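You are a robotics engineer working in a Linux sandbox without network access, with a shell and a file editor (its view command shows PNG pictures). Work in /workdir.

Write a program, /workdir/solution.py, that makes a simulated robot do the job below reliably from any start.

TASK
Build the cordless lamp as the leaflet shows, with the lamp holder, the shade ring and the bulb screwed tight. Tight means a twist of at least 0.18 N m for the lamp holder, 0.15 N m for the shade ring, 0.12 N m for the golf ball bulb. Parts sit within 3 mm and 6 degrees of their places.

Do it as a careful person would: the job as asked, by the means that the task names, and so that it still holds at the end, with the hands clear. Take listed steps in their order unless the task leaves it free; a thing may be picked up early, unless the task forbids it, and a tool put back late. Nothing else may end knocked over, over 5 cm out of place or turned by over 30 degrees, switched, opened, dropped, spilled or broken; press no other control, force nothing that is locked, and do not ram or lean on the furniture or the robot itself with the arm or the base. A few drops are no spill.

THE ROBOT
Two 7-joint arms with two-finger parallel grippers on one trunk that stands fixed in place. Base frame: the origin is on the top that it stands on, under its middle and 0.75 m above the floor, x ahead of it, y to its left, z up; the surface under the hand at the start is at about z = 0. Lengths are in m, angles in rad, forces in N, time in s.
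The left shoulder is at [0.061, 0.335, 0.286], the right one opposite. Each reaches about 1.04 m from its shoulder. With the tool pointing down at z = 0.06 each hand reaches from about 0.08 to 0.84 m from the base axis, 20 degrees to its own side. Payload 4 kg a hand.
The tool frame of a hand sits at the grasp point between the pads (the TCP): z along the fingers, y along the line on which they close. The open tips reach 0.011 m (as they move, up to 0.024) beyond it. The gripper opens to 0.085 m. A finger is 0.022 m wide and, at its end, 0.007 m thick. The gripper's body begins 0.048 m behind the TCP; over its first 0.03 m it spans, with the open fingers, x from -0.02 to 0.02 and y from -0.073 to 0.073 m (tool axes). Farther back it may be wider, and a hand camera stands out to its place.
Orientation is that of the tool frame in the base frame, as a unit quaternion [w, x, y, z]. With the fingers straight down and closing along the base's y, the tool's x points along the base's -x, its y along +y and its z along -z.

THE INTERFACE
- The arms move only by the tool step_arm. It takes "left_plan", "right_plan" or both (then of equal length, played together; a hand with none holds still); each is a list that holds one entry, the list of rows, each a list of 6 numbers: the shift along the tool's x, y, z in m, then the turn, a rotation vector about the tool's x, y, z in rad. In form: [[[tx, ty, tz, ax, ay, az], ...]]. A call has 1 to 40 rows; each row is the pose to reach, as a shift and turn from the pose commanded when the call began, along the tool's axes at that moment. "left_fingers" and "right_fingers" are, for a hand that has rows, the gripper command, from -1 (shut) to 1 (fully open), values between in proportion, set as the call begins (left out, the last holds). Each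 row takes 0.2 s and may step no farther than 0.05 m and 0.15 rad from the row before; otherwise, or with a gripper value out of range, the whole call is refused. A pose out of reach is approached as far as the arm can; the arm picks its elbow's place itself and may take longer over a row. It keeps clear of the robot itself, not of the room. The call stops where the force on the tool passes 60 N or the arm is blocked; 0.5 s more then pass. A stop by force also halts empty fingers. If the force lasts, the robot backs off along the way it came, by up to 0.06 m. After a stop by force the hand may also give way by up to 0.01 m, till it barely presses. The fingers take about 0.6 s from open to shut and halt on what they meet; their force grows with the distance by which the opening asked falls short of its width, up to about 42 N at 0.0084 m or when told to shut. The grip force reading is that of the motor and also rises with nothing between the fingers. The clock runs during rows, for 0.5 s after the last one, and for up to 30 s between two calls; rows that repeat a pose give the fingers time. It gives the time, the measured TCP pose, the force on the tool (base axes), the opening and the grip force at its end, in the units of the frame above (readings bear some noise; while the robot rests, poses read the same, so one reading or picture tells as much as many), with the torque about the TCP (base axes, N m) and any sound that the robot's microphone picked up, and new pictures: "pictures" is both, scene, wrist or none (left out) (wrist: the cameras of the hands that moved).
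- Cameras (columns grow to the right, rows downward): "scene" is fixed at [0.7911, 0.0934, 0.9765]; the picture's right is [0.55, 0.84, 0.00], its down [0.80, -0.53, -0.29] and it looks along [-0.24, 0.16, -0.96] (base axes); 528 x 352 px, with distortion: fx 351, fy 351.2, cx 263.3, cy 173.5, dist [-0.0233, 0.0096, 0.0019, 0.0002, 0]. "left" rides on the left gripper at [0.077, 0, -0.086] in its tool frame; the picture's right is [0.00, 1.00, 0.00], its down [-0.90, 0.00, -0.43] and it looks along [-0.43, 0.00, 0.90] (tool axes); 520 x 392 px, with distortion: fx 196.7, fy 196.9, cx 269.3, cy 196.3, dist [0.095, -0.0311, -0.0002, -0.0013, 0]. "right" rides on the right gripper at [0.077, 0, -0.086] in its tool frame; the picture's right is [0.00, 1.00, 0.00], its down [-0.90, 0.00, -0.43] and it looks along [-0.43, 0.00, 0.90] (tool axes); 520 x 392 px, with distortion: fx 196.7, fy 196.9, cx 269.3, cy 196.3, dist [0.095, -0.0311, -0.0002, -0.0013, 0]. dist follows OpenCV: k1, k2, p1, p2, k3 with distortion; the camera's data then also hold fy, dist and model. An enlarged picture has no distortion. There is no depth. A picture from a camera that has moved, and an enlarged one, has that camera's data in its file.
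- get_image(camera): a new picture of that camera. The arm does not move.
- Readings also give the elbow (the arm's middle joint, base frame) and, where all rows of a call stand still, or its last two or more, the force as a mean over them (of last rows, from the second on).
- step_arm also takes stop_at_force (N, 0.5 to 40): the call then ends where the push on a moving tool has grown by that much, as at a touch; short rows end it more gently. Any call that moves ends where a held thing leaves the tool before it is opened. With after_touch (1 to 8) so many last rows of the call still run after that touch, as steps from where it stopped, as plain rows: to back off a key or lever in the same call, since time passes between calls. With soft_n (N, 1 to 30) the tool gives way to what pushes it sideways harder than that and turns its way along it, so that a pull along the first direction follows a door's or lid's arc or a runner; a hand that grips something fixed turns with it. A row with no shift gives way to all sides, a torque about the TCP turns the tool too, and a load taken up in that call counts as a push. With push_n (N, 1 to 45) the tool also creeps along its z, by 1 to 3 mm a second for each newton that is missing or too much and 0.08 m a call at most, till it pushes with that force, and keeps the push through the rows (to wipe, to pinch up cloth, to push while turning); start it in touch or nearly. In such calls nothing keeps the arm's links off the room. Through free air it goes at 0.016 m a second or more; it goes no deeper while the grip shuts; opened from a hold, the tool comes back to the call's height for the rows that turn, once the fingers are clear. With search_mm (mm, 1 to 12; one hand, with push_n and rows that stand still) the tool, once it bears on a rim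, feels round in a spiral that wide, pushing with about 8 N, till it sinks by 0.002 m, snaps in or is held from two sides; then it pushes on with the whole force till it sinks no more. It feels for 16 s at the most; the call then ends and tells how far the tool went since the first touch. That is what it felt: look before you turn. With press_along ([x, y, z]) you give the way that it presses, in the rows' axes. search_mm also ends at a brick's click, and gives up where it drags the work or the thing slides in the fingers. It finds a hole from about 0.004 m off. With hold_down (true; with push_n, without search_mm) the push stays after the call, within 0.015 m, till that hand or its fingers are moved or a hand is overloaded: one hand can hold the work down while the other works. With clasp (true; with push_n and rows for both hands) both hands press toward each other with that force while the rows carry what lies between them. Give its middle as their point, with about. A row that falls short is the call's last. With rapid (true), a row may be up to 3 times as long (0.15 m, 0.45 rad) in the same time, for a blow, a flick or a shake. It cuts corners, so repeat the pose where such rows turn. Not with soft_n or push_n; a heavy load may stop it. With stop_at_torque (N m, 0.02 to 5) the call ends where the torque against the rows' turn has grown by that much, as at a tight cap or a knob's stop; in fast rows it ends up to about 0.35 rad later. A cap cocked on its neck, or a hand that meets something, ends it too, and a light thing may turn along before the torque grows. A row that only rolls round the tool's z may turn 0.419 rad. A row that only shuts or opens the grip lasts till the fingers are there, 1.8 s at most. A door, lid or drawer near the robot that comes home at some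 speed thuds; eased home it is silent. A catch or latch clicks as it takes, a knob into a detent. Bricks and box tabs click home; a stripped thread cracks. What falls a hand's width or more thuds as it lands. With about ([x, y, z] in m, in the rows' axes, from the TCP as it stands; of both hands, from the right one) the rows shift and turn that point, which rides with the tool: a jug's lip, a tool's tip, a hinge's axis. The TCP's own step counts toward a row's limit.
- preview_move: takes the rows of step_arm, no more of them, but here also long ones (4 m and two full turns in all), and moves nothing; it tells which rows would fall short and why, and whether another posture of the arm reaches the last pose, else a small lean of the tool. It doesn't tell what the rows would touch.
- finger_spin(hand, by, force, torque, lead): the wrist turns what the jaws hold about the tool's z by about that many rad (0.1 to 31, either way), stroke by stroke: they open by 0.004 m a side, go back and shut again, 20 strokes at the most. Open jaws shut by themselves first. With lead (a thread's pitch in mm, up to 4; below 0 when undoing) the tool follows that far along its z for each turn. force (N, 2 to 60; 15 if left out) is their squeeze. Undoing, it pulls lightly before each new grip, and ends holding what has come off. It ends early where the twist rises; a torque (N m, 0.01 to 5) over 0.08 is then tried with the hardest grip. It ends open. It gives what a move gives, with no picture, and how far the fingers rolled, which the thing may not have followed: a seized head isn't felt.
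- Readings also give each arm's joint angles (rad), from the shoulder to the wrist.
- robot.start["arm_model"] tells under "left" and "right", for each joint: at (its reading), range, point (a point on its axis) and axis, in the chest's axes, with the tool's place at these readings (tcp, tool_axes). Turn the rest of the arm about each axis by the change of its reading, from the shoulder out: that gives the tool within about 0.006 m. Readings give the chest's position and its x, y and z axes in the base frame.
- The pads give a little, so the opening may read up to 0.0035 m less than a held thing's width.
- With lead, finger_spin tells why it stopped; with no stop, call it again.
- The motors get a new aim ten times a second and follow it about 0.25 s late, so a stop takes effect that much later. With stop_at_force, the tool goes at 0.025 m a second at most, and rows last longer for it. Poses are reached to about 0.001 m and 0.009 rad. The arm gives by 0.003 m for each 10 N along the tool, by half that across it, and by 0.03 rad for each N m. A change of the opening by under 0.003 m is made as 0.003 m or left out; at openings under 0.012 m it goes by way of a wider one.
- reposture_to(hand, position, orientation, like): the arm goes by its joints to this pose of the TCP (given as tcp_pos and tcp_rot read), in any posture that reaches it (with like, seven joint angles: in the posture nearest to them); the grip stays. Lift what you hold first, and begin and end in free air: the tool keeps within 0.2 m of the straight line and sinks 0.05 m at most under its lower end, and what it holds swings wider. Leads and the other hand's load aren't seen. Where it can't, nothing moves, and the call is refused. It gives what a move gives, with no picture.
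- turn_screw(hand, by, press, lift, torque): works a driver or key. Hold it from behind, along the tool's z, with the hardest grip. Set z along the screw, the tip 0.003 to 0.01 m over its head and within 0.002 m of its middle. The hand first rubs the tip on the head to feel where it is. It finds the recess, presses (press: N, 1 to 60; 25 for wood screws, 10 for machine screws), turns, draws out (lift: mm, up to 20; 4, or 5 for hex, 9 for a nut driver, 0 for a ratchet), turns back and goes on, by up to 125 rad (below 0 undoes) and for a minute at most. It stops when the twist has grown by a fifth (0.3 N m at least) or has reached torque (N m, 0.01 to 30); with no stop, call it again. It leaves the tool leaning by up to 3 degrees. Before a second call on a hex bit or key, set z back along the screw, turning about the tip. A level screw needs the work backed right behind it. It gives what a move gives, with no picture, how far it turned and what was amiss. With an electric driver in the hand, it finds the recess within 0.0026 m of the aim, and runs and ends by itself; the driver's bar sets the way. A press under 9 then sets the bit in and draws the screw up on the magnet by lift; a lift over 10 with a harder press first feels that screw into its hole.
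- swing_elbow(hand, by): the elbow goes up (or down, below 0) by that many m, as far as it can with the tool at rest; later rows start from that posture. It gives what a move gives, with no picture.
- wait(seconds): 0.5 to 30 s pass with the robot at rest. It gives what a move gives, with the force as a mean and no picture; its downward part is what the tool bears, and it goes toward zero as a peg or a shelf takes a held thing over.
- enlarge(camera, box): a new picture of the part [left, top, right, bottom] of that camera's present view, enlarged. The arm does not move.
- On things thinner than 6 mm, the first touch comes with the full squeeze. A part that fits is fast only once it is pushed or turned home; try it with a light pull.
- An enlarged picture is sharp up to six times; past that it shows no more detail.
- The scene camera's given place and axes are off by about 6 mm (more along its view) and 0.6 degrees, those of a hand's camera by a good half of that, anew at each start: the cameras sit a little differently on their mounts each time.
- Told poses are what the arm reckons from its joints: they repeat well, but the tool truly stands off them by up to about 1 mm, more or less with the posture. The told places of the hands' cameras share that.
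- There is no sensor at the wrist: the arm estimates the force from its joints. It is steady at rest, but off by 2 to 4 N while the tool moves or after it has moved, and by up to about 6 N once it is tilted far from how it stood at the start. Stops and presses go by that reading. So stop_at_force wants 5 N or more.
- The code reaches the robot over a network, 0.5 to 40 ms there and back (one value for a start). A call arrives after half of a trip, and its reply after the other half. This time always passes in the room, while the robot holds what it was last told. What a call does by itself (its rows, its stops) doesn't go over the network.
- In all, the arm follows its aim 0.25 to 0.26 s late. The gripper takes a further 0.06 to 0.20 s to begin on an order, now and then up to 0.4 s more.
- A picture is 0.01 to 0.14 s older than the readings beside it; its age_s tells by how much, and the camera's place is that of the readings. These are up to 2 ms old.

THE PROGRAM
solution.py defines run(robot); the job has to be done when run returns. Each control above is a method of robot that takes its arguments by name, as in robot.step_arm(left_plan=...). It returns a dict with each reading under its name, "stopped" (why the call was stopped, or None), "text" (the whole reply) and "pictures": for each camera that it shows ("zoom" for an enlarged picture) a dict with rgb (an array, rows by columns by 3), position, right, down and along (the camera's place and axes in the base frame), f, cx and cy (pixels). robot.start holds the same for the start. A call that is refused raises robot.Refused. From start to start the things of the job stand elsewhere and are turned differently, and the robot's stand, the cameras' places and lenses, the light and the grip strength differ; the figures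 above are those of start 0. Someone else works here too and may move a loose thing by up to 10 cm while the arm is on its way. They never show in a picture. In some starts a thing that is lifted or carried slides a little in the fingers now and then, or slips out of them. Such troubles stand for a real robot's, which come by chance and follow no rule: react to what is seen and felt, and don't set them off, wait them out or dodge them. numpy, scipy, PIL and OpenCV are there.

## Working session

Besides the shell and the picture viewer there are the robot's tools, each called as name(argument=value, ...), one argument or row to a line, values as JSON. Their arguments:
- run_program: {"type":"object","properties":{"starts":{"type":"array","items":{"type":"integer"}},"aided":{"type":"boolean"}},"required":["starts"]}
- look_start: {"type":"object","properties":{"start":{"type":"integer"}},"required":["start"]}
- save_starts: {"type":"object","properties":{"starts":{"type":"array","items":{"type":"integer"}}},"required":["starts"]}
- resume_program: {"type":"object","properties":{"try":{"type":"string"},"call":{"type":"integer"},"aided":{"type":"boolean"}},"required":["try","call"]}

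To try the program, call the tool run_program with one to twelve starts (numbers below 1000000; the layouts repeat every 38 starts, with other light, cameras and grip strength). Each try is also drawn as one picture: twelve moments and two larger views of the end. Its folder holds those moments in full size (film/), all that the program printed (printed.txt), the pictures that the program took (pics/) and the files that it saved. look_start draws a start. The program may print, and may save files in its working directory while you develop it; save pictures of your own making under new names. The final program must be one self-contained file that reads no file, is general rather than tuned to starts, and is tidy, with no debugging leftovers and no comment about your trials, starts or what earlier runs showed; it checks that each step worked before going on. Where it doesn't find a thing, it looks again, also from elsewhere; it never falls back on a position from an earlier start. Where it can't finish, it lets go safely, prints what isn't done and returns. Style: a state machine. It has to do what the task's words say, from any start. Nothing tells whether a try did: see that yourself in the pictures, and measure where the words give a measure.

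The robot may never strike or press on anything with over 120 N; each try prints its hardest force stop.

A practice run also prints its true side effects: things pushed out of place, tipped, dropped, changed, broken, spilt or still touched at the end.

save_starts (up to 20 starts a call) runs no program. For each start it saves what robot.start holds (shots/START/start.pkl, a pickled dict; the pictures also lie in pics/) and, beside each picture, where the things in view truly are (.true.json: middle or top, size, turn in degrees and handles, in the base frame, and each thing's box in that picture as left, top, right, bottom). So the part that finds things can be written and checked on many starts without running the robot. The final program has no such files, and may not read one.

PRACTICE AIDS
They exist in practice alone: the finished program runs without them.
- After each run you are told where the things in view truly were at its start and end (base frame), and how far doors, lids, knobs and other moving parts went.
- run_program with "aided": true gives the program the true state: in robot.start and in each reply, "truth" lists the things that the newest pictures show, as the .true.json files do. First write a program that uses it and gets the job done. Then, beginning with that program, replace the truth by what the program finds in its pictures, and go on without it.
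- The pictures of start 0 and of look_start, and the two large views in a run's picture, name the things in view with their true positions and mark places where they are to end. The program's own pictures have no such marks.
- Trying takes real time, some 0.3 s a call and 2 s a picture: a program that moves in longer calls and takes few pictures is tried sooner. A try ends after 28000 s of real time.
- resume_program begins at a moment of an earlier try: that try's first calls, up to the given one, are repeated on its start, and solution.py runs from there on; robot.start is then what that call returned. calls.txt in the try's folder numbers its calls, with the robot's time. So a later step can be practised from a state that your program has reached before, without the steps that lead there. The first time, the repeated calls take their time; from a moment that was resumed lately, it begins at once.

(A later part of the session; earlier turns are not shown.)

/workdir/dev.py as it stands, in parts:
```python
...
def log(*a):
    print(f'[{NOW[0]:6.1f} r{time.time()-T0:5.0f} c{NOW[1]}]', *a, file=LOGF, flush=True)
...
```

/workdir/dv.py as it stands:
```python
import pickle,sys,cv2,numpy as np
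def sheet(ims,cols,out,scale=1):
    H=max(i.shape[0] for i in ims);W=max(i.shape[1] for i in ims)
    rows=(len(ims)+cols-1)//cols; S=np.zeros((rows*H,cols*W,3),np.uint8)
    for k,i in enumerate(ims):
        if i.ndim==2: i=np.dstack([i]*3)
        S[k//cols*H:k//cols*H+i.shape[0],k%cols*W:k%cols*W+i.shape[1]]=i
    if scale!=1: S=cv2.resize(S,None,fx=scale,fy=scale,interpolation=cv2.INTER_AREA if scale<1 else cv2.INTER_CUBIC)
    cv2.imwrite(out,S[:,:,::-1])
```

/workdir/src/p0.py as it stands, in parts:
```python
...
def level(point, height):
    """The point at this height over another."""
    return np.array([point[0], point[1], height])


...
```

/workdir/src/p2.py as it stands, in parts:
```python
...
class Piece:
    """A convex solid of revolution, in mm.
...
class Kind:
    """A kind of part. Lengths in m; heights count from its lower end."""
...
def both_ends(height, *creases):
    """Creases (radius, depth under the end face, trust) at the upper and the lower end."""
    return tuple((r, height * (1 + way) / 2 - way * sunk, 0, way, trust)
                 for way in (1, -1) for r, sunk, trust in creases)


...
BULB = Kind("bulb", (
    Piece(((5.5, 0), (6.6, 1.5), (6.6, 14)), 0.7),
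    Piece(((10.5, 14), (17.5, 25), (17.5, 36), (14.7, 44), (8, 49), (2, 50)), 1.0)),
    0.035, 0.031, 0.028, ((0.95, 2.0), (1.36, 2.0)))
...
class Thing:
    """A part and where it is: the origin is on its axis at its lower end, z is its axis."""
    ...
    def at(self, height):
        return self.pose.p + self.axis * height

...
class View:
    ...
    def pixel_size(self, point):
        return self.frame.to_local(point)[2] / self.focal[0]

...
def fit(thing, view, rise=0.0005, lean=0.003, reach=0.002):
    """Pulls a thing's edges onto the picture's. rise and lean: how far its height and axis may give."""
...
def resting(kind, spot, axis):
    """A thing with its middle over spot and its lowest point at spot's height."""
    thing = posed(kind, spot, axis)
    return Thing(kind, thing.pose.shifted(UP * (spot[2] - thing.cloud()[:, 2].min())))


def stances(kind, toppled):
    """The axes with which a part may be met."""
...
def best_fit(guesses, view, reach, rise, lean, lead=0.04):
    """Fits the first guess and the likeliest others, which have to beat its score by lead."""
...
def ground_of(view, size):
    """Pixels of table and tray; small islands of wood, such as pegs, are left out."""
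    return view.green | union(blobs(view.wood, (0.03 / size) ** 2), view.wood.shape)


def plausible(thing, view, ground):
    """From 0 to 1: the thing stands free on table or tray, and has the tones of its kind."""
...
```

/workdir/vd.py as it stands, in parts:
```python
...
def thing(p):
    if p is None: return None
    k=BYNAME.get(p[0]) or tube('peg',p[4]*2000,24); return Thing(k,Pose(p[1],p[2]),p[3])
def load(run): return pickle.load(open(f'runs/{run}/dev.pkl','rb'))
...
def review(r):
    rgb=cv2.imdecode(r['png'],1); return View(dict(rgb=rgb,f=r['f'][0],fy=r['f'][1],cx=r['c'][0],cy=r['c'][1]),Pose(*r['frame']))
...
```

View /workdir/v/a.png

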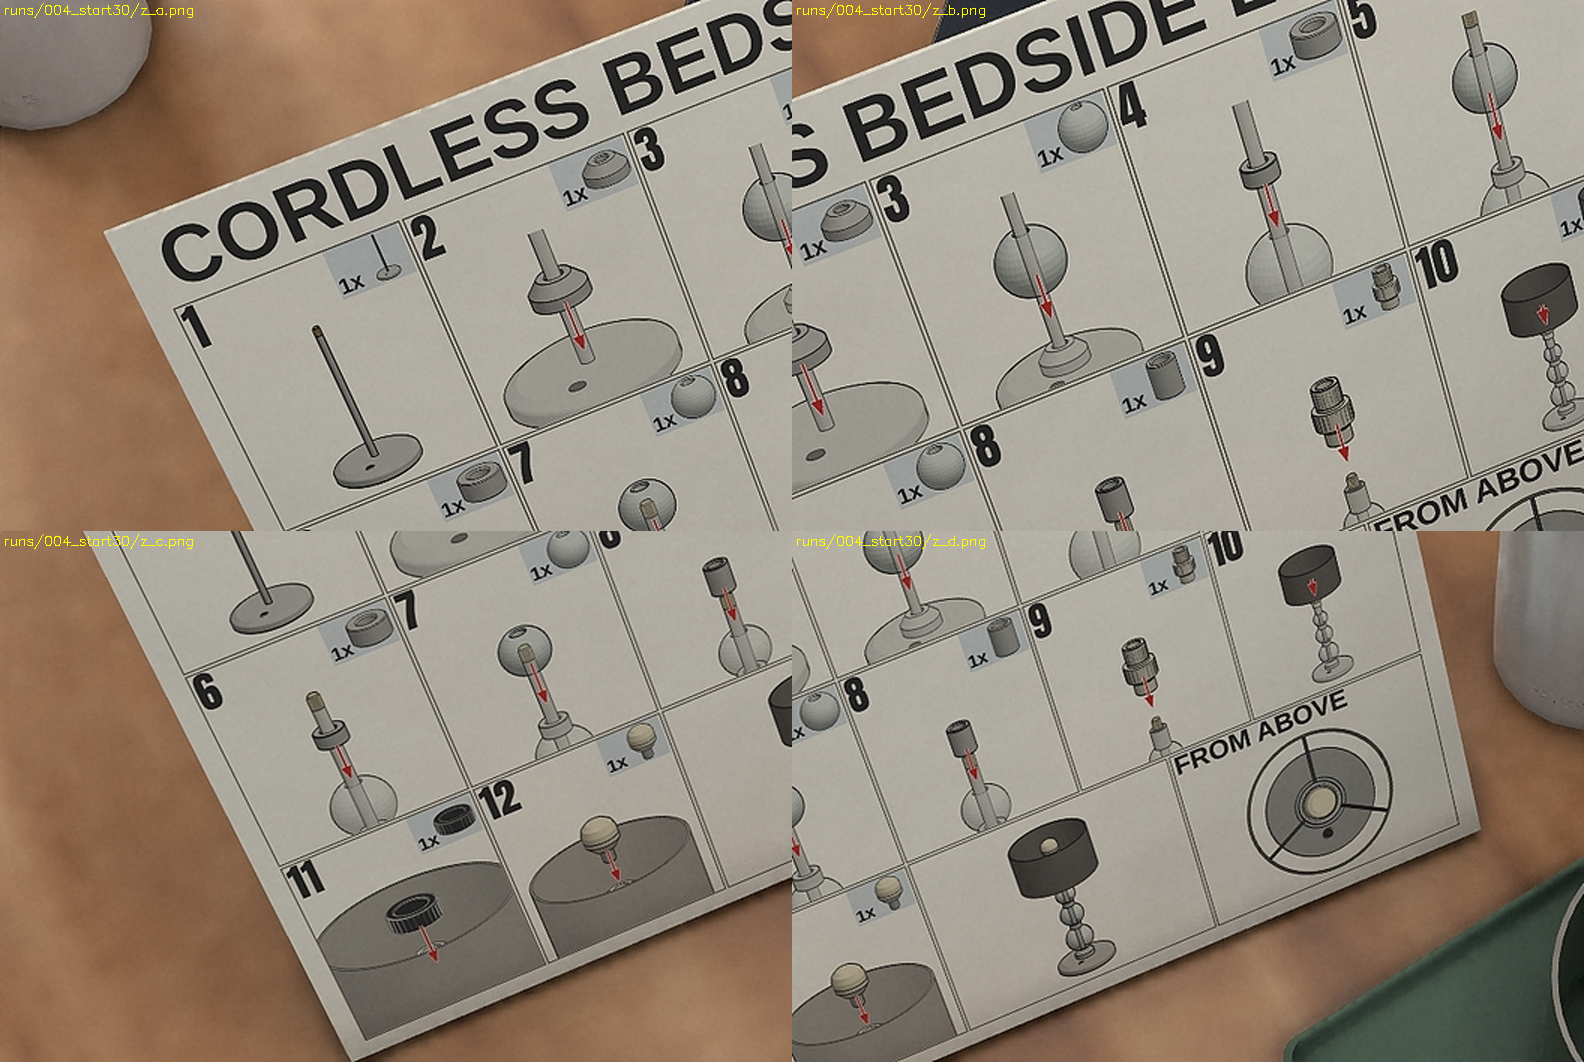

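```bash
cd /workdir && cat > st.py <<'E'
import re,sys,glob,numpy as np,collections
S=collections.defaultdict(list)
for f in [f for p in sys.argv[1:] for f in sorted(glob.glob(f'runs/{p}*/log.txt'))]:
    for l in open(f):
        m=re.search(r'STATE (\w+)',l)
        if m: st=m[1]
        m=re.search(r'c(\d+)\]\s+fit (.*?) (-?[\d.]+) moved \[(.*?)\] at \[.*?\](?: err \[(.*?)\])?',l)
        if m: S[st,m[2]].append((float(m[3]),np.hypot(*np.array(m[4].split(),float)[:2]),np.hypot(*np.array(m[5].split(),float)[:2]) if m[5] else np.nan,f.split('/')[1][9:]+':'+m[1]))
for k in sorted(S):
    a=np.array([x[:3] for x in S[k]]); e=np.nan_to_num(a[:,2])
    print(k[0][:6],k[1][:11].ljust(11),len(a),'score %.2f/%.2f'%(a[:,0].min(),np.median(a[:,0])),S[k][a[:,0].argmin()][3],'moved %.1f'%a[:,1].max(),S[k][a[:,1].argmax()][3],'err %.1f/%.1f'%(np.median(e),e.max()) if e.any() else '')
E
python3 st.py 020; grep -h "mount" runs/020*/log.txt | cut -c20-; for s in 0 21 12 19; do grep -h "grasp merit" runs/020_start$s/log.txt | head -11 | awk '{for(i=1;i<=NF;i++) if($i=="merit") printf "%s/%s/%s  ", $(i+1),$(i+5),$(i+7)}'; echo; done
```

```text
align bulb        1 score 0.72/0.72 19:643 moved 0.0 19:643 err 0.8/0.8
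align foot collar 4 score 0.84/0.86 12:65 moved 0.1 12:65 err 0.8/1.7
align holder's to 9 score 0.75/0.85 12:341 moved 2.2 19:641 err 1.5/2.1
align lamp holder 4 score 0.53/0.57 12:256 moved 0.3 12:256 err 2.0/2.5
align large ball  4 score 0.61/0.76 12:91 moved 0.1 21:92 err 1.0/2.1
align medium ball 6 score 0.66/0.70 21:148 moved 0.1 12:146 err 0.9/1.9
align neck sleeve 4 score 0.81/0.85 12:230 moved 0.3 12:230 err 1.0/1.5
align rod tip     32 score 0.53/0.74 0:250 moved 2.4 21:257 err 0.6/2.6
align shade       5 score 0.56/0.68 19:373 moved 1.2 19:373 err 0.9/2.5
align shade ring  4 score 0.63/0.75 12:370 moved 0.2 19:401 err 1.7/3.0
align small ball  4 score 0.65/0.81 12:201 moved 0.1 19:198 err 0.7/1.4
align spacer      8 score 0.61/0.83 12:118 moved 0.2 12:174 err 0.7/2.5
calibr lamp base   12 score 0.66/0.73 12:21 moved 10.7 21:11 err 1.6/3.0
calibr rod tip     20 score 0.60/0.79 19:9 moved 12.2 21:10 err 2.2/4.3
check bulb        1 score 0.94/0.94 19:684 moved 0.7 19:684 err 1.3/1.3
check foot collar 4 score 0.51/0.56 0:72 moved 2.0 19:71 err 1.0/1.3
check lamp holder 4 score 0.77/0.80 12:326 moved 1.8 21:345 err 1.7/2.0
check large ball  4 score 0.54/0.61 12:100 moved 1.6 21:101 err 0.8/1.8
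check medium ball 4 score 0.59/0.62 12:155 moved 1.2 21:157 err 0.8/0.9
check neck sleeve 4 score 0.60/0.62 19:234 moved 0.9 21:241 err 0.6/1.2
check shade       4 score 0.59/0.67 12:353 moved 1.4 12:353 err 1.3/1.8
check shade ring  4 score 0.68/0.71 12:681 moved 7.2 21:625 err 1.4/1.6
check small ball  4 score 0.60/0.65 21:214 moved 1.1 21:214 err 0.3/0.7
check spacer      8 score 0.53/0.58 19:125 moved 1.6 12:127 err 1.1/1.4
find_l lamp base   4 score 0.71/0.76 21:8 moved 6.7 21:8 err 2.5/9.4
grasp bulb        8 score 0.29/0.51 0:417 moved 8.5 0:451 err 2.6/11.3
grasp foot collar 8 score 0.81/0.86 12:59 moved 1.6 0:58 err 0.7/1.9
grasp lamp holder 8 score 0.62/0.77 19:247 moved 1.9 12:252 err 1.7/2.2
grasp large ball  8 score 0.60/0.85 21:80 moved 1.5 12:81 err 1.1/2.2
grasp medium ball 8 score 0.62/0.93 21:134 moved 1.4 21:140 err 0.8/1.4
grasp neck sleeve 8 score 0.76/0.84 12:223 moved 1.3 19:214 err 1.2/1.6
grasp shade       8 score 0.70/0.74 12:339 moved 2.1 12:339 err 0.6/1.5
grasp shade ring  10 score 0.62/0.80 21:378 moved 1.9 12:360 err 1.4/2.5
grasp small ball  8 score 0.62/0.92 12:190 moved 1.4 19:186 err 0.9/1.3
grasp spacer      16 score 0.65/0.81 12:114 moved 2.3 12:108 err 0.9/2.9
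screw bulb        1 score 0.88/0.88 19:652 moved 1.3 19:652 err 0.8/0.8
screw lamp holder 4 score 0.70/0.78 21:269 moved 1.6 21:269 err 0.7/1.0
screw shade ring  4 score 0.56/0.67 12:379 moved 1.3 21:415 err 0.8/0.9
   mount 8 [ 0.9 -0.9  1. ] [-0.1 -0.5 -0.3] axis [379.2 162.8   0. ] miss 0.2
]      step_ 29 {'_torque': 0.2} p [379.5 161.9 256.9] F [-1.   0.1 -1. ] Mz -0.25 w 34.8 41.0 q [ 1.2  0.2  0.9  1.8 -0.2  1.2 -0.4] stopped in row 25 (left hand): the torque grew by the amount asked; the commanded pose is now the measured one
]      step_ 23 {'_torque': 0.2} p [379.7 161.6 279.8] F [0.  0.5 1.3] Mz -0.28 w 40.0 37.9 q [-0.1  0.2 -0.7  1.8  0.2  1.2  0.5] stopped in row 10 (left hand): the torque grew by the amount asked; the commanded pose is now the measured one
]      step_ 29 {'_torque': 0.2} p [379.6 161.2 277.4] F [-0.4  0.3  1.4] Mz -0.05 w 40.0 37.4 q [ 1.5  0.4  1.4  1.8 -0.4  1.3 -1.5] stopped in row 2 (left hand): the torque grew by the amount asked; the commanded pose is now the measured one
   mount 8 [-0.9  3.4 -1.5] [8.3 4.1 4.2] axis [ 334.6 -300.7    0. ] miss 0.9
]      step_ 29 {'_torque': 0.2} p [ 334.7 -301.   256.3] F [-0.7 -0.5  0.5] Mz -0.06 w 34.8 31.8 q [ 0.  -0.  -0.1  2.   0.   1.1  1.1] stopped in row 18 (right hand): the torque grew by the amount asked; the commanded pose is now the measured one
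]      step_ 29 {'_torque': 0.2} p [ 334.6 -301.   253.3] F [-1.   0.3  0.1] Mz -0.2 w 34.8 31.4 q [ 0.  -0.  -0.1  2.   0.   1.1  1.9] stopped in row 2 (right hand): the torque grew by the amount asked; the commanded pose is now the measured one
]      step_ 10 {'_torque': 0.2} p [ 334.8 -301.   283.1] F [-0.2 -0.2  0.8] Mz -0.12 w 40.0 30.8 q [ 0.9 -0.1  0.7  2.   0.1  1.2 -1.1] stopped in row 9 (right hand): the torque grew by the amount asked; the commanded pose is now the measured one
]      step_ 10 {'_torque': 0.2} p [ 334.9 -300.9  279.3] F [ 0.4 -1.5  0.5] Mz -0.11 w 39.6 32.8 q [ 1.8 -0.5  1.2  2.   0.5  1.3  0.2] stopped in row 4 (right hand): the torque grew by the amount asked; the commanded pose is now the measured one
]      step_ 10 {'_torque': 0.2} p [ 334.9 -301.2  275.1] F [-1.1 -0.5  1.4] Mz -0.12 w 40.0 29.7 q [ 1.6 -0.3  1.3  2.   0.3  1.2 -0.4] stopped in row 5 (right hand): the torque grew by the amount asked; the commanded pose is now the measured one
]      step_ 10 {'_torque': 0.2} p [ 335.  -300.9  274.9] F [0.3 0.9 0.9] Mz -0.01 w 40.0 31.7 q [ 1.9 -0.6  1.2  2.   0.6  1.4  0.3] stopped in row 2 (right hand): the torque grew by the amount asked; the commanded pose is now the measured one
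]      step_ 10 {'_torque': 0.2} p [ 335.9 -300.9  275.1] F [-0.5 -0.1  0.1] Mz -0.15 w 39.6 31.8 q [ 1.7 -0.3  1.3  2.   0.3  1.2 -0.2] stopped in row 3 (right hand): the torque grew by the amount asked; the commanded pose is now the measured one
]      step_ 10 {'_torque': 0.2} p [ 336.8 -301.   274.8] F [-2.6 -0.7  1.1] Mz -0.14 w 42.0 36.3 q [ 1.7 -0.4  1.3  2.   0.4  1.2 -0. ] stopped in row 2 (right hand): the torque grew by the amount asked; the commanded pose is now the measured one
]      step_ 10 {'_torque': 0.2} p [ 338.1 -300.7  275.2] F [-0.4  0.6  0.7] Mz 0.1 w 39.6 33.3 q [ 1.5 -0.2  1.2  2.   0.2  1.2 -0.3] stopped in row 2 (right hand): the torque grew by the amount asked; the commanded pose is now the measured one
]      step_ 10 {'_torque': 0.2} p [ 337.9 -299.7  275.2] F [-1.   1.4  1.2] Mz 0.03 w 40.0 31.5 q [ 0.7 -0.   0.6  2.   0.   1.2 -1.6] stopped in row 5 (right hand): the torque grew by the amount asked; the commanded pose is now the measured one
]      step_ 10 {'_torque': 0.2} p [ 338.7 -299.9  275.1] F [0.5 1.7 1. ] Mz -0.09 w 40.0 31.1 q [ 1.1 -0.1  1.   2.   0.1  1.2 -1.4] stopped in row 3 (right hand): the torque grew by the amount asked; the commanded pose is now the measured one
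]      step_ 10 {'_torque': 0.2} p [ 338.7 -300.4  275.1] F [-0.8  0.3 -0.5] Mz 0.01 w 40.0 31.4 q [ 1.3 -0.1  1.1  2.   0.1  1.2 -1.6] stopped in row 2 (right hand): the torque grew by the amount asked; the commanded pose is now the measured one
]      step_ 10 {'_torque': 0.2} p [ 338.4 -300.7  275.1] F [-0.1  0.1  1. ] Mz 0.01 w 40.0 32.0 q [ 1.3 -0.1  1.1  2.   0.1  1.2 -1.8] stopped in row 2 (right hand): the torque grew by the amount asked; the commanded pose is now the measured one
]      step_ 10 {'_torque': 0.2} p [ 338.7 -300.   275.4] F [ 3.1  0.  -0.2] Mz -0.04 w 39.6 31.9 q [ 0.9 -0.1  0.7  2.   0.   1.2 -2.6] stopped in row 3 (right hand): the torque grew by the amount asked; the commanded pose is now the measured one
]      step_ 9 {'_torque': 0.2} p [ 336.9 -299.5  275.2] F [-0.2  0.9  0.1] Mz -0.07 w 39.6 30.5 q [ 1.3 -0.1  1.1  2.   0.1  1.2 -2.3] stopped in row 2 (right hand): the torque grew by the amount asked; the commanded pose is now the measured one
]      step_ 8 {'_torque': 0.2} p [ 337.4 -299.5  274.8] F [-1.3 -1.1  0.9] Mz -0.04 w 40.0 32.0 q [ 1.2 -0.1  1.   2.   0.1  1.2 -2.5] stopped in row 1 (right hand): the torque grew by the amount asked; the commanded pose is now the measured one
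]      step_ 8 {'_torque': 0.2} p [ 338.2 -299.   274.8] F [-0.5 -0.2  0.6] Mz -0.27 w 39.6 31.7 q [-0.3 -0.  -0.4  2.  -0.   1.2 -2.7] stopped in row 1 (right hand): the torque grew by the amount asked; the commanded pose is now the measured one
]      step_ 8 {'_torque': 0.2} p [ 338.4 -299.   275. ] F [0.3 0.1 1.2] Mz -0.21 w 40.0 32.6 q [-0.7 -0.  -0.8  2.  -0.   1.2 -3. ] stopped in row 1 (right hand): the torque grew by the amount asked; the commanded pose is now the measured one
   mount 8 [-0.8 -1.6  5. ] [-0.6  1.  -0.3] axis [414.9 287.9   0. ] miss 1.0
]      step_ 10 {'_torque': 0.2} p [415.7 288.4 259.5] F [-1.7 -1.2 -1.3] Mz -0.03 w 34.4 31.1 q [ 0.5  0.2  0.5  1.8 -0.1  1.1 -1.5] stopped in row 3 (left hand): the torque grew by the amount asked; the commanded pose is now the measured one
]      step_ 10 {'_torque': 0.2} p [415.1 288.5 255.4] F [-2.2  0.2  0.1] Mz 0.06 w 34.4 30.4 q [-0.4  0.2 -0.6  1.8  0.1  1.1  0.2] stopped in row 7 (left hand): the torque grew by the amount asked; the commanded pose is now the measured one
]      step_ 10 {'_torque': 0.2} p [415.7 288.6 251.8] F [0.3 0.4 0.8] Mz -0.05 w 34.1 37.3 q [-0.3  0.2 -0.5  1.8  0.1  1.1  0.5] stopped in row 6 (left hand): the torque grew by the amount asked; the commanded pose is now the measured one
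]      step_ 29 {'_torque': 0.2} p [415.2 288.2 247.6] F [-0.9 -0.4 -0.1] Mz -0.24 w 34.7 30.9 q [-0.3  0.2 -0.5  1.8  0.1  1.1  2. ] stopped in row 21 (left hand): the torque grew by the amount asked; the commanded pose is now the measured one
]      step_ 10 {'_torque': 0.2} p [415.9 288.5 284.3] F [-0.9  0.4  0.1] Mz -0.01 w 39.7 31.6 q [-0.8  0.4 -1.3  1.7  0.4  1.3 -0.1] stopped in row 7 (left hand): the torque grew by the amount asked; the commanded pose is now the measured one
]      step_ 10 {'_torque': 0.2} p [415.4 289.  280.7] F [-3.3  1.3 -1.8] Mz -0.09 w 39.7 34.0 q [-0.8  0.4 -1.3  1.8  0.4  1.3  0.2] stopped in row 8 (left hand): the torque grew by the amount asked; the commanded pose is now the measured one
]      step_ 10 {'_torque': 0.2} p [416.3 288.8 276.3] F [-1.5  0.  -0.5] Mz -0.06 w 39.7 34.1 q [-0.1  0.2 -0.3  1.8  0.   1.2 -0.5] stopped in row 3 (left hand): the torque grew by the amount asked; the commanded pose is now the measured one
]      step_ 10 {'_torque': 0.2} p [416.4 288.7 274.9] F [-1.9  0.9 -0.2] Mz -0.16 w 39.7 37.5 q [ 0.   0.2 -0.1  1.8  0.   1.2 -0.4] stopped in row 3 (left hand): the torque grew by the amount asked; the commanded pose is now the measured one
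]      step_ 10 {'_torque': 0.2} p [416.7 288.3 275. ] F [-0.8  0.9 -0.1] Mz 0.08 w 40.0 34.6 q [-0.1  0.2 -0.2  1.8  0.   1.2  0.1] stopped in row 4 (left hand): the torque grew by the amount asked; the commanded pose is now the measured one
]      step_ 10 {'_torque': 0.2} p [416.1 287.5 275. ] F [-1.6  0.6 -0.5] Mz -0.2 w 39.7 33.5 q [-0.4  0.2 -0.7  1.8  0.1  1.2  0.9] stopped in row 5 (left hand): the torque grew by the amount asked; the commanded pose is now the measured one
]      step_ 10 {'_torque': 0.2} p [417.  287.  274.5] F [-1.5  0.2  0.1] Mz -0.01 w 39.7 34.0 q [-0.   0.2 -0.2  1.8  0.   1.2  0.5] stopped in row 3 (left hand): the torque grew by the amount asked; the commanded pose is now the measured one
]      step_ 10 {'_torque': 0.2} p [415.9 286.7 274.8] F [-1.9  0.  -1.3] Mz -0.18 w 40.0 35.0 q [-0.3  0.2 -0.5  1.8  0.1  1.2  1.4] stopped in row 4 (left hand): the torque grew by the amount asked; the commanded pose is now the measured one
]      step_ 8 {'_torque': 0.2} p [416.3 286.3 274.9] F [-0.1  0.8 -1.5] Mz -0.39 w 40.0 32.1 q [-0.1  0.2 -0.2  1.8  0.   1.2  1.2] stopped in row 3 (left hand): the torque grew by the amount asked; the commanded pose is now the measured one
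]      step_ 6 {'_torque': 0.2} p [417.3 285.8 275.1] F [-2.1  0.8 -1. ] Mz -0.42 w 39.7 33.7 q [ 0.3  0.2  0.3  1.8 -0.1  1.2  1. ] stopped in row 1 (left hand): the torque grew by the amount asked; the commanded pose is now the measured one
]      step_ 6 {'_torque': 0.2} p [417.7 285.9 275. ] F [-2.3  0.4 -0.9] Mz -0.26 w 39.7 34.3 q [ 0.3  0.2  0.2  1.8 -0.   1.2  1.3] stopped in row 1 (left hand): the torque grew by the amount asked; the commanded pose is now the measured one
]      step_ 5 {'_torque': 0.2} p [419.4 288.8 301.7] F [-0.6  1.6  0.3] Mz -0.12 w 34.7 21.2 q [-0.1  0.2 -0.2  1.7  0.   1.3  1.5] stopped in row 3 (left hand): the torque grew by the amount asked; the commanded pose is now the measured one
   mount 8 [-4.4  0.3 -3.4] [-2.7  4.   0.5] axis [ 514.2 -323.6    0. ] miss 1.0
]      step_ 29 {'_torque': 0.2} p [ 513.5 -323.9  256.8] F [0.3 0.1 0.1] Mz -0.11 w 34.7 20.7 q [-0.7  0.8 -1.4  1.5  0.8  1.5  0.7] stopped in row 15 (right hand): the torque grew by the amount asked; the commanded pose is now the measured one
]      step_ 29 {'_torque': 0.2} p [ 513.6 -324.2  253.8] F [-0.7  0.1 -1.7] Mz -0.21 w 34.7 19.0 q [-0.7  0.9 -1.6  1.5  0.9  1.6  1.1] stopped in row 2 (right hand): the torque grew by the amount asked; the commanded pose is now the measured one
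]      step_ 29 {'_torque': 0.2} p [ 513.4 -323.9  250.8] F [-1.   0.9  0.7] Mz -0.23 w 34.4 22.8 q [-0.7  0.9 -1.5  1.5  0.9  1.6  0.8] stopped in row 2 (right hand): the torque grew by the amount asked; the commanded pose is now the measured one
]      step_ 10 {'_torque': 0.2} p [ 513.4 -323.7  282.3] F [ 0.4  0.4 -1.1] Mz -0.06 w 40.0 21.6 q [-0.6  0.6 -1.   1.5  0.5  1.4  1.3] stopped in row 3 (right hand): the torque grew by the amount asked; the commanded pose is now the measured one
]      step_ 29 {'_torque': 0.2} p [ 513.5 -323.4  276. ] F [-0.7 -0.6 -0.7] Mz -0.16 w 40.0 21.2 q [ 0.   0.4  0.   1.5 -0.   1.3 -0. ] stopped in row 3 (right hand): the torque grew by the amount asked; the commanded pose is now the measured one
]      step_ 29 {'_torque': 0.2} p [ 513.3 -323.7  275.3] F [-0.1  1.6  0.2] Mz -0.24 w 40.0 21.9 q [-0.7  0.8 -1.4  1.5  0.8  1.6  0.9] stopped in row 2 (right hand): the torque grew by the amount asked; the commanded pose is now the measured one
]      step_ 29 {'_torque': 0.2} p [ 513.6 -323.9  275. ] F [ 0.5 -1.  -1.1] Mz -0.1 w 40.0 21.1 q [-0.7  0.7 -1.3  1.5  0.7  1.5  0.6] stopped in row 2 (right hand): the torque grew by the amount asked; the commanded pose is now the measured one
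]      step_ 29 {'_torque': 0.2} p [ 513.8 -323.2  275.7] F [-0.3  1.7  1.4] Mz -0.17 w 39.6 21.4 q [-0.7  0.7 -1.2  1.5  0.6  1.4  0.3] stopped in row 2 (right hand): the torque grew by the amount asked; the commanded pose is now the measured one
]      step_ 29 {'_torque': 0.2} p [ 513.8 -322.9  275.2] F [-0.5  0.7 -1.5] Mz -0.26 w 39.6 21.6 q [-0.6  0.6 -1.1  1.5  0.6  1.4  0.1] stopped in row 2 (right hand): the torque grew by the amount asked; the commanded pose is now the measured one
]      step_ 29 {'_torque': 0.2} p [ 514.4 -322.3  275.3] F [ 1.   0.5 -1.5] Mz -0.14 w 39.6 21.2 q [-0.6  0.6 -1.   1.5  0.5  1.4 -0.2] stopped in row 2 (right hand): the torque grew by the amount asked; the commanded pose is now the measured one
]      step_ 29 {'_torque': 0.2} p [ 514.9 -322.6  275.4] F [-0.6  0.6 -0.2] Mz -0.18 w 39.6 21.8 q [-0.6  0.5 -0.9  1.5  0.4  1.3 -0.5] stopped in row 2 (right hand): the torque grew by the amount asked; the commanded pose is now the measured one
]      step_ 29 {'_torque': 0.2} p [ 515.8 -321.8  275.5] F [-0.5  0.8 -0.1] Mz -0.24 w 40.0 21.3 q [-0.5  0.5 -0.8  1.5  0.4  1.3 -0.8] stopped in row 2 (right hand): the torque grew by the amount asked; the commanded pose is now the measured one
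]      step_ 29 {'_torque': 0.2} p [ 515.8 -322.   275.5] F [ 0.7  0.1 -0.1] Mz -0.18 w 40.0 20.5 q [-0.4  0.5 -0.7  1.5  0.3  1.3 -1.1] stopped in row 2 (right hand): the torque grew by the amount asked; the commanded pose is now the measured one
3.83/50/56  3.72/50/72  2.96/40/40  4.12/50/64  3.99/50/40  3.32/40/56  3.79/40/35  4.44/-0/51  3.90/0/30  4.13/-0/56  4.01/0/51  
3.39/50/56  3.54/50/72  3.39/40/40  4.19/50/64  4.15/50/40  4.07/50/56  3.19/40/35  3.73/15/51  4.43/0/30  -inf/-1/0  0.62/30/56  
3.02/50/56  -1.10/-40/72  -0.90/-40/40  3.12/50/64  3.06/50/40  3.58/50/56  3.24/50/35  4.35/-0/51  4.46/-0/30  4.67/0/56  -inf/-84/0  
3.83/50/56  3.84/50/72  3.28/40/40  4.11/50/64  4.14/50/40  3.86/50/56  4.08/50/35  4.25/-1/51  3.66/0/30  4.03/-0/56  4.12/0/51  
```

```bash
cd /workdir && cat > t14.py <<'E'
from vd import *
for run in ('020_start0','020_start12','020_start19','019_start21'):
    D=load(run); n=0
    for r in D['rec']:
        f=[thing(p) for p in r['found'] if p[0]=='bulb']
        if r['tag']=='scan' and f and n<5:
            n+=1; v=review(r); t=f[0]; spot=level(t.at(0.031),0.003); size=v.pixel_size(spot); g=ground_of(v,size)
            G=[resting(BULB,spot,a) for a in stances(BULB,False)]
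            a=best_fit(G[:1],v,0.014,0.002,0.03); b=best_fit(G[1:],v,0.014,0.002,0.2)
            print(run[4:],r['call'],'stand %.2f %.2f lie %.2f %.2f'%(a.score,plausible(a,v,g),b.score,plausible(b,v,g)))
R=[]
for run in ('020_start0','020_start12','020_start19'):
    R+=[r for r in load(run)['rec'] if r['tag']=='fit' and r['found'][0][0]=='shade ring']
V=[review(r) for r in R]
for prof,cr in ((((19.5, 0), (20.2, 1), (20.2, 14), (19.5, 15)),((19.5, 0, 0.7), (14.4, 0, 0.5), (13.3, 1.2, 1.0))),
  (((19.5, 0), (20.2, 1), (20.2, 14), (19.5, 15)),((19, 0, 0.5), (14.4, 0, 0.5), (13.3, 1.2, 1.0))),
  (((19, 0), (20, 1), (20, 14), (19, 15)),((19, 0, 0.5), (14.4, 0, 0.5), (13.3, 1.2, 1.0))),
  (((19, 0), (20.4, 1), (20.4, 14), (19, 15)),((19, 0, 0.5), (14.4, 0, 0.5), (13.3, 1.2, 1.0))),
  (((19.5, 0), (20.2, 1), (20.2, 14), (19.5, 15)),((19.5, 0, 0.5), (14.7, 0, 0.5), (13.6, 1.2, 1.0))),
  (((19.5, 0), (20.2, 1), (20.2, 14), (19.5, 15)),((19.5, 0, 0.5), (14.1, 0, 0.5), (13.1, 1.0, 1.0))),
  (((19.5, 0), (20.2, 1), (20.2, 15), (19.5, 16)),((19.5, 0, 0.5), (14.4, 0, 0.5), (13.3, 1.2, 1.0))),
  (((19.5, 0), (20.2, 1), (20.2, 15), (19.5, 16)),((19.9, 0, 0.5), (14.4, 0, 0.5), (13.3, 1.2, 1.0))),):
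    K=Kind('r',(Piece(prof,1.0,both_ends(prof[-1][1],*cr)),))
    s=[fit(Thing(K,thing(r['found'][0]).pose),v,0.001,0.01,0.001).score for r,v in zip(R,V)]
    print(prof[1:3],cr,'%.2f %.2f'%(min(s),np.mean(s)))
print([x['size'] for x in R[0]['truth'] if x['name']=='shade ring'])
E
python3 t14.py; python3 - <<'E'
import json
d=json.load(open('/workdir/shots/0/pics/000_scene.true.json')); print(type(d), list(d)[:5]); print([ (x['name'],x['size']) for x in d['things'] if 'tray' in x['name'] or 'leaf' in x['name']])
E
```

```text
start0 28 stand 0.86 1.00 lie 0.80 1.00
start0 36 stand 0.74 1.00 lie 0.78 0.98
start0 302 stand 0.74 1.00 lie 0.75 1.00
start0 329 stand 0.89 1.00 lie 0.80 1.00
start0 413 stand 0.88 1.00 lie 0.75 1.00
start12 41 stand 0.87 0.89 lie 0.77 1.00
start12 356 stand 0.75 0.93 lie 0.81 1.00
start12 684 stand 0.84 0.92 lie 0.79 1.00
start12 687 stand 0.85 0.92 lie 0.78 1.00
start12 690 stand 0.85 0.92 lie 0.79 1.00
start19 23 stand 0.94 0.98 lie 0.76 0.82
start19 27 stand 0.99 1.00 lie 0.76 0.09
start19 39 stand 0.57 0.89 lie 0.52 0.90
start19 237 stand 0.99 1.00 lie 0.81 1.00
start19 387 stand 0.99 1.00 lie 0.77 0.26
start21 45 stand 0.82 0.99 lie 0.73 1.00
((20.2, 1), (20.2, 14)) ((19.5, 0, 0.7), (14.4, 0, 0.5), (13.3, 1.2, 1.0)) 0.63 0.75
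((20.2, 1), (20.2, 14)) ((19, 0, 0.5), (14.4, 0, 0.5), (13.3, 1.2, 1.0)) 0.56 0.67
((20, 1), (20, 14)) ((19, 0, 0.5), (14.4, 0, 0.5), (13.3, 1.2, 1.0)) 0.61 0.70
((20.4, 1), (20.4, 14)) ((19, 0, 0.5), (14.4, 0, 0.5), (13.3, 1.2, 1.0)) 0.54 0.65
((20.2, 1), (20.2, 14)) ((19.5, 0, 0.5), (14.7, 0, 0.5), (13.6, 1.2, 1.0)) 0.51 0.70
((20.2, 1), (20.2, 14)) ((19.5, 0, 0.5), (14.1, 0, 0.5), (13.1, 1.0, 1.0)) 0.49 0.70
((20.2, 1), (20.2, 15)) ((19.5, 0, 0.5), (14.4, 0, 0.5), (13.3, 1.2, 1.0)) 0.56 0.71
((20.2, 1), (20.2, 15)) ((19.9, 0, 0.5), (14.4, 0, 0.5), (13.3, 1.2, 1.0)) 0.51 0.69
[[0.04, 0.04, 0.015]]
<class 'dict'> ['time_s', 'things']
[('cordless lamp leaflet', [0.42, 0.193, 0.265]), ('lamp stem tray', [0.23, 0.3, 0.015]), ('lamp shade tray', [0.26, 0.32, 0.023])]
```

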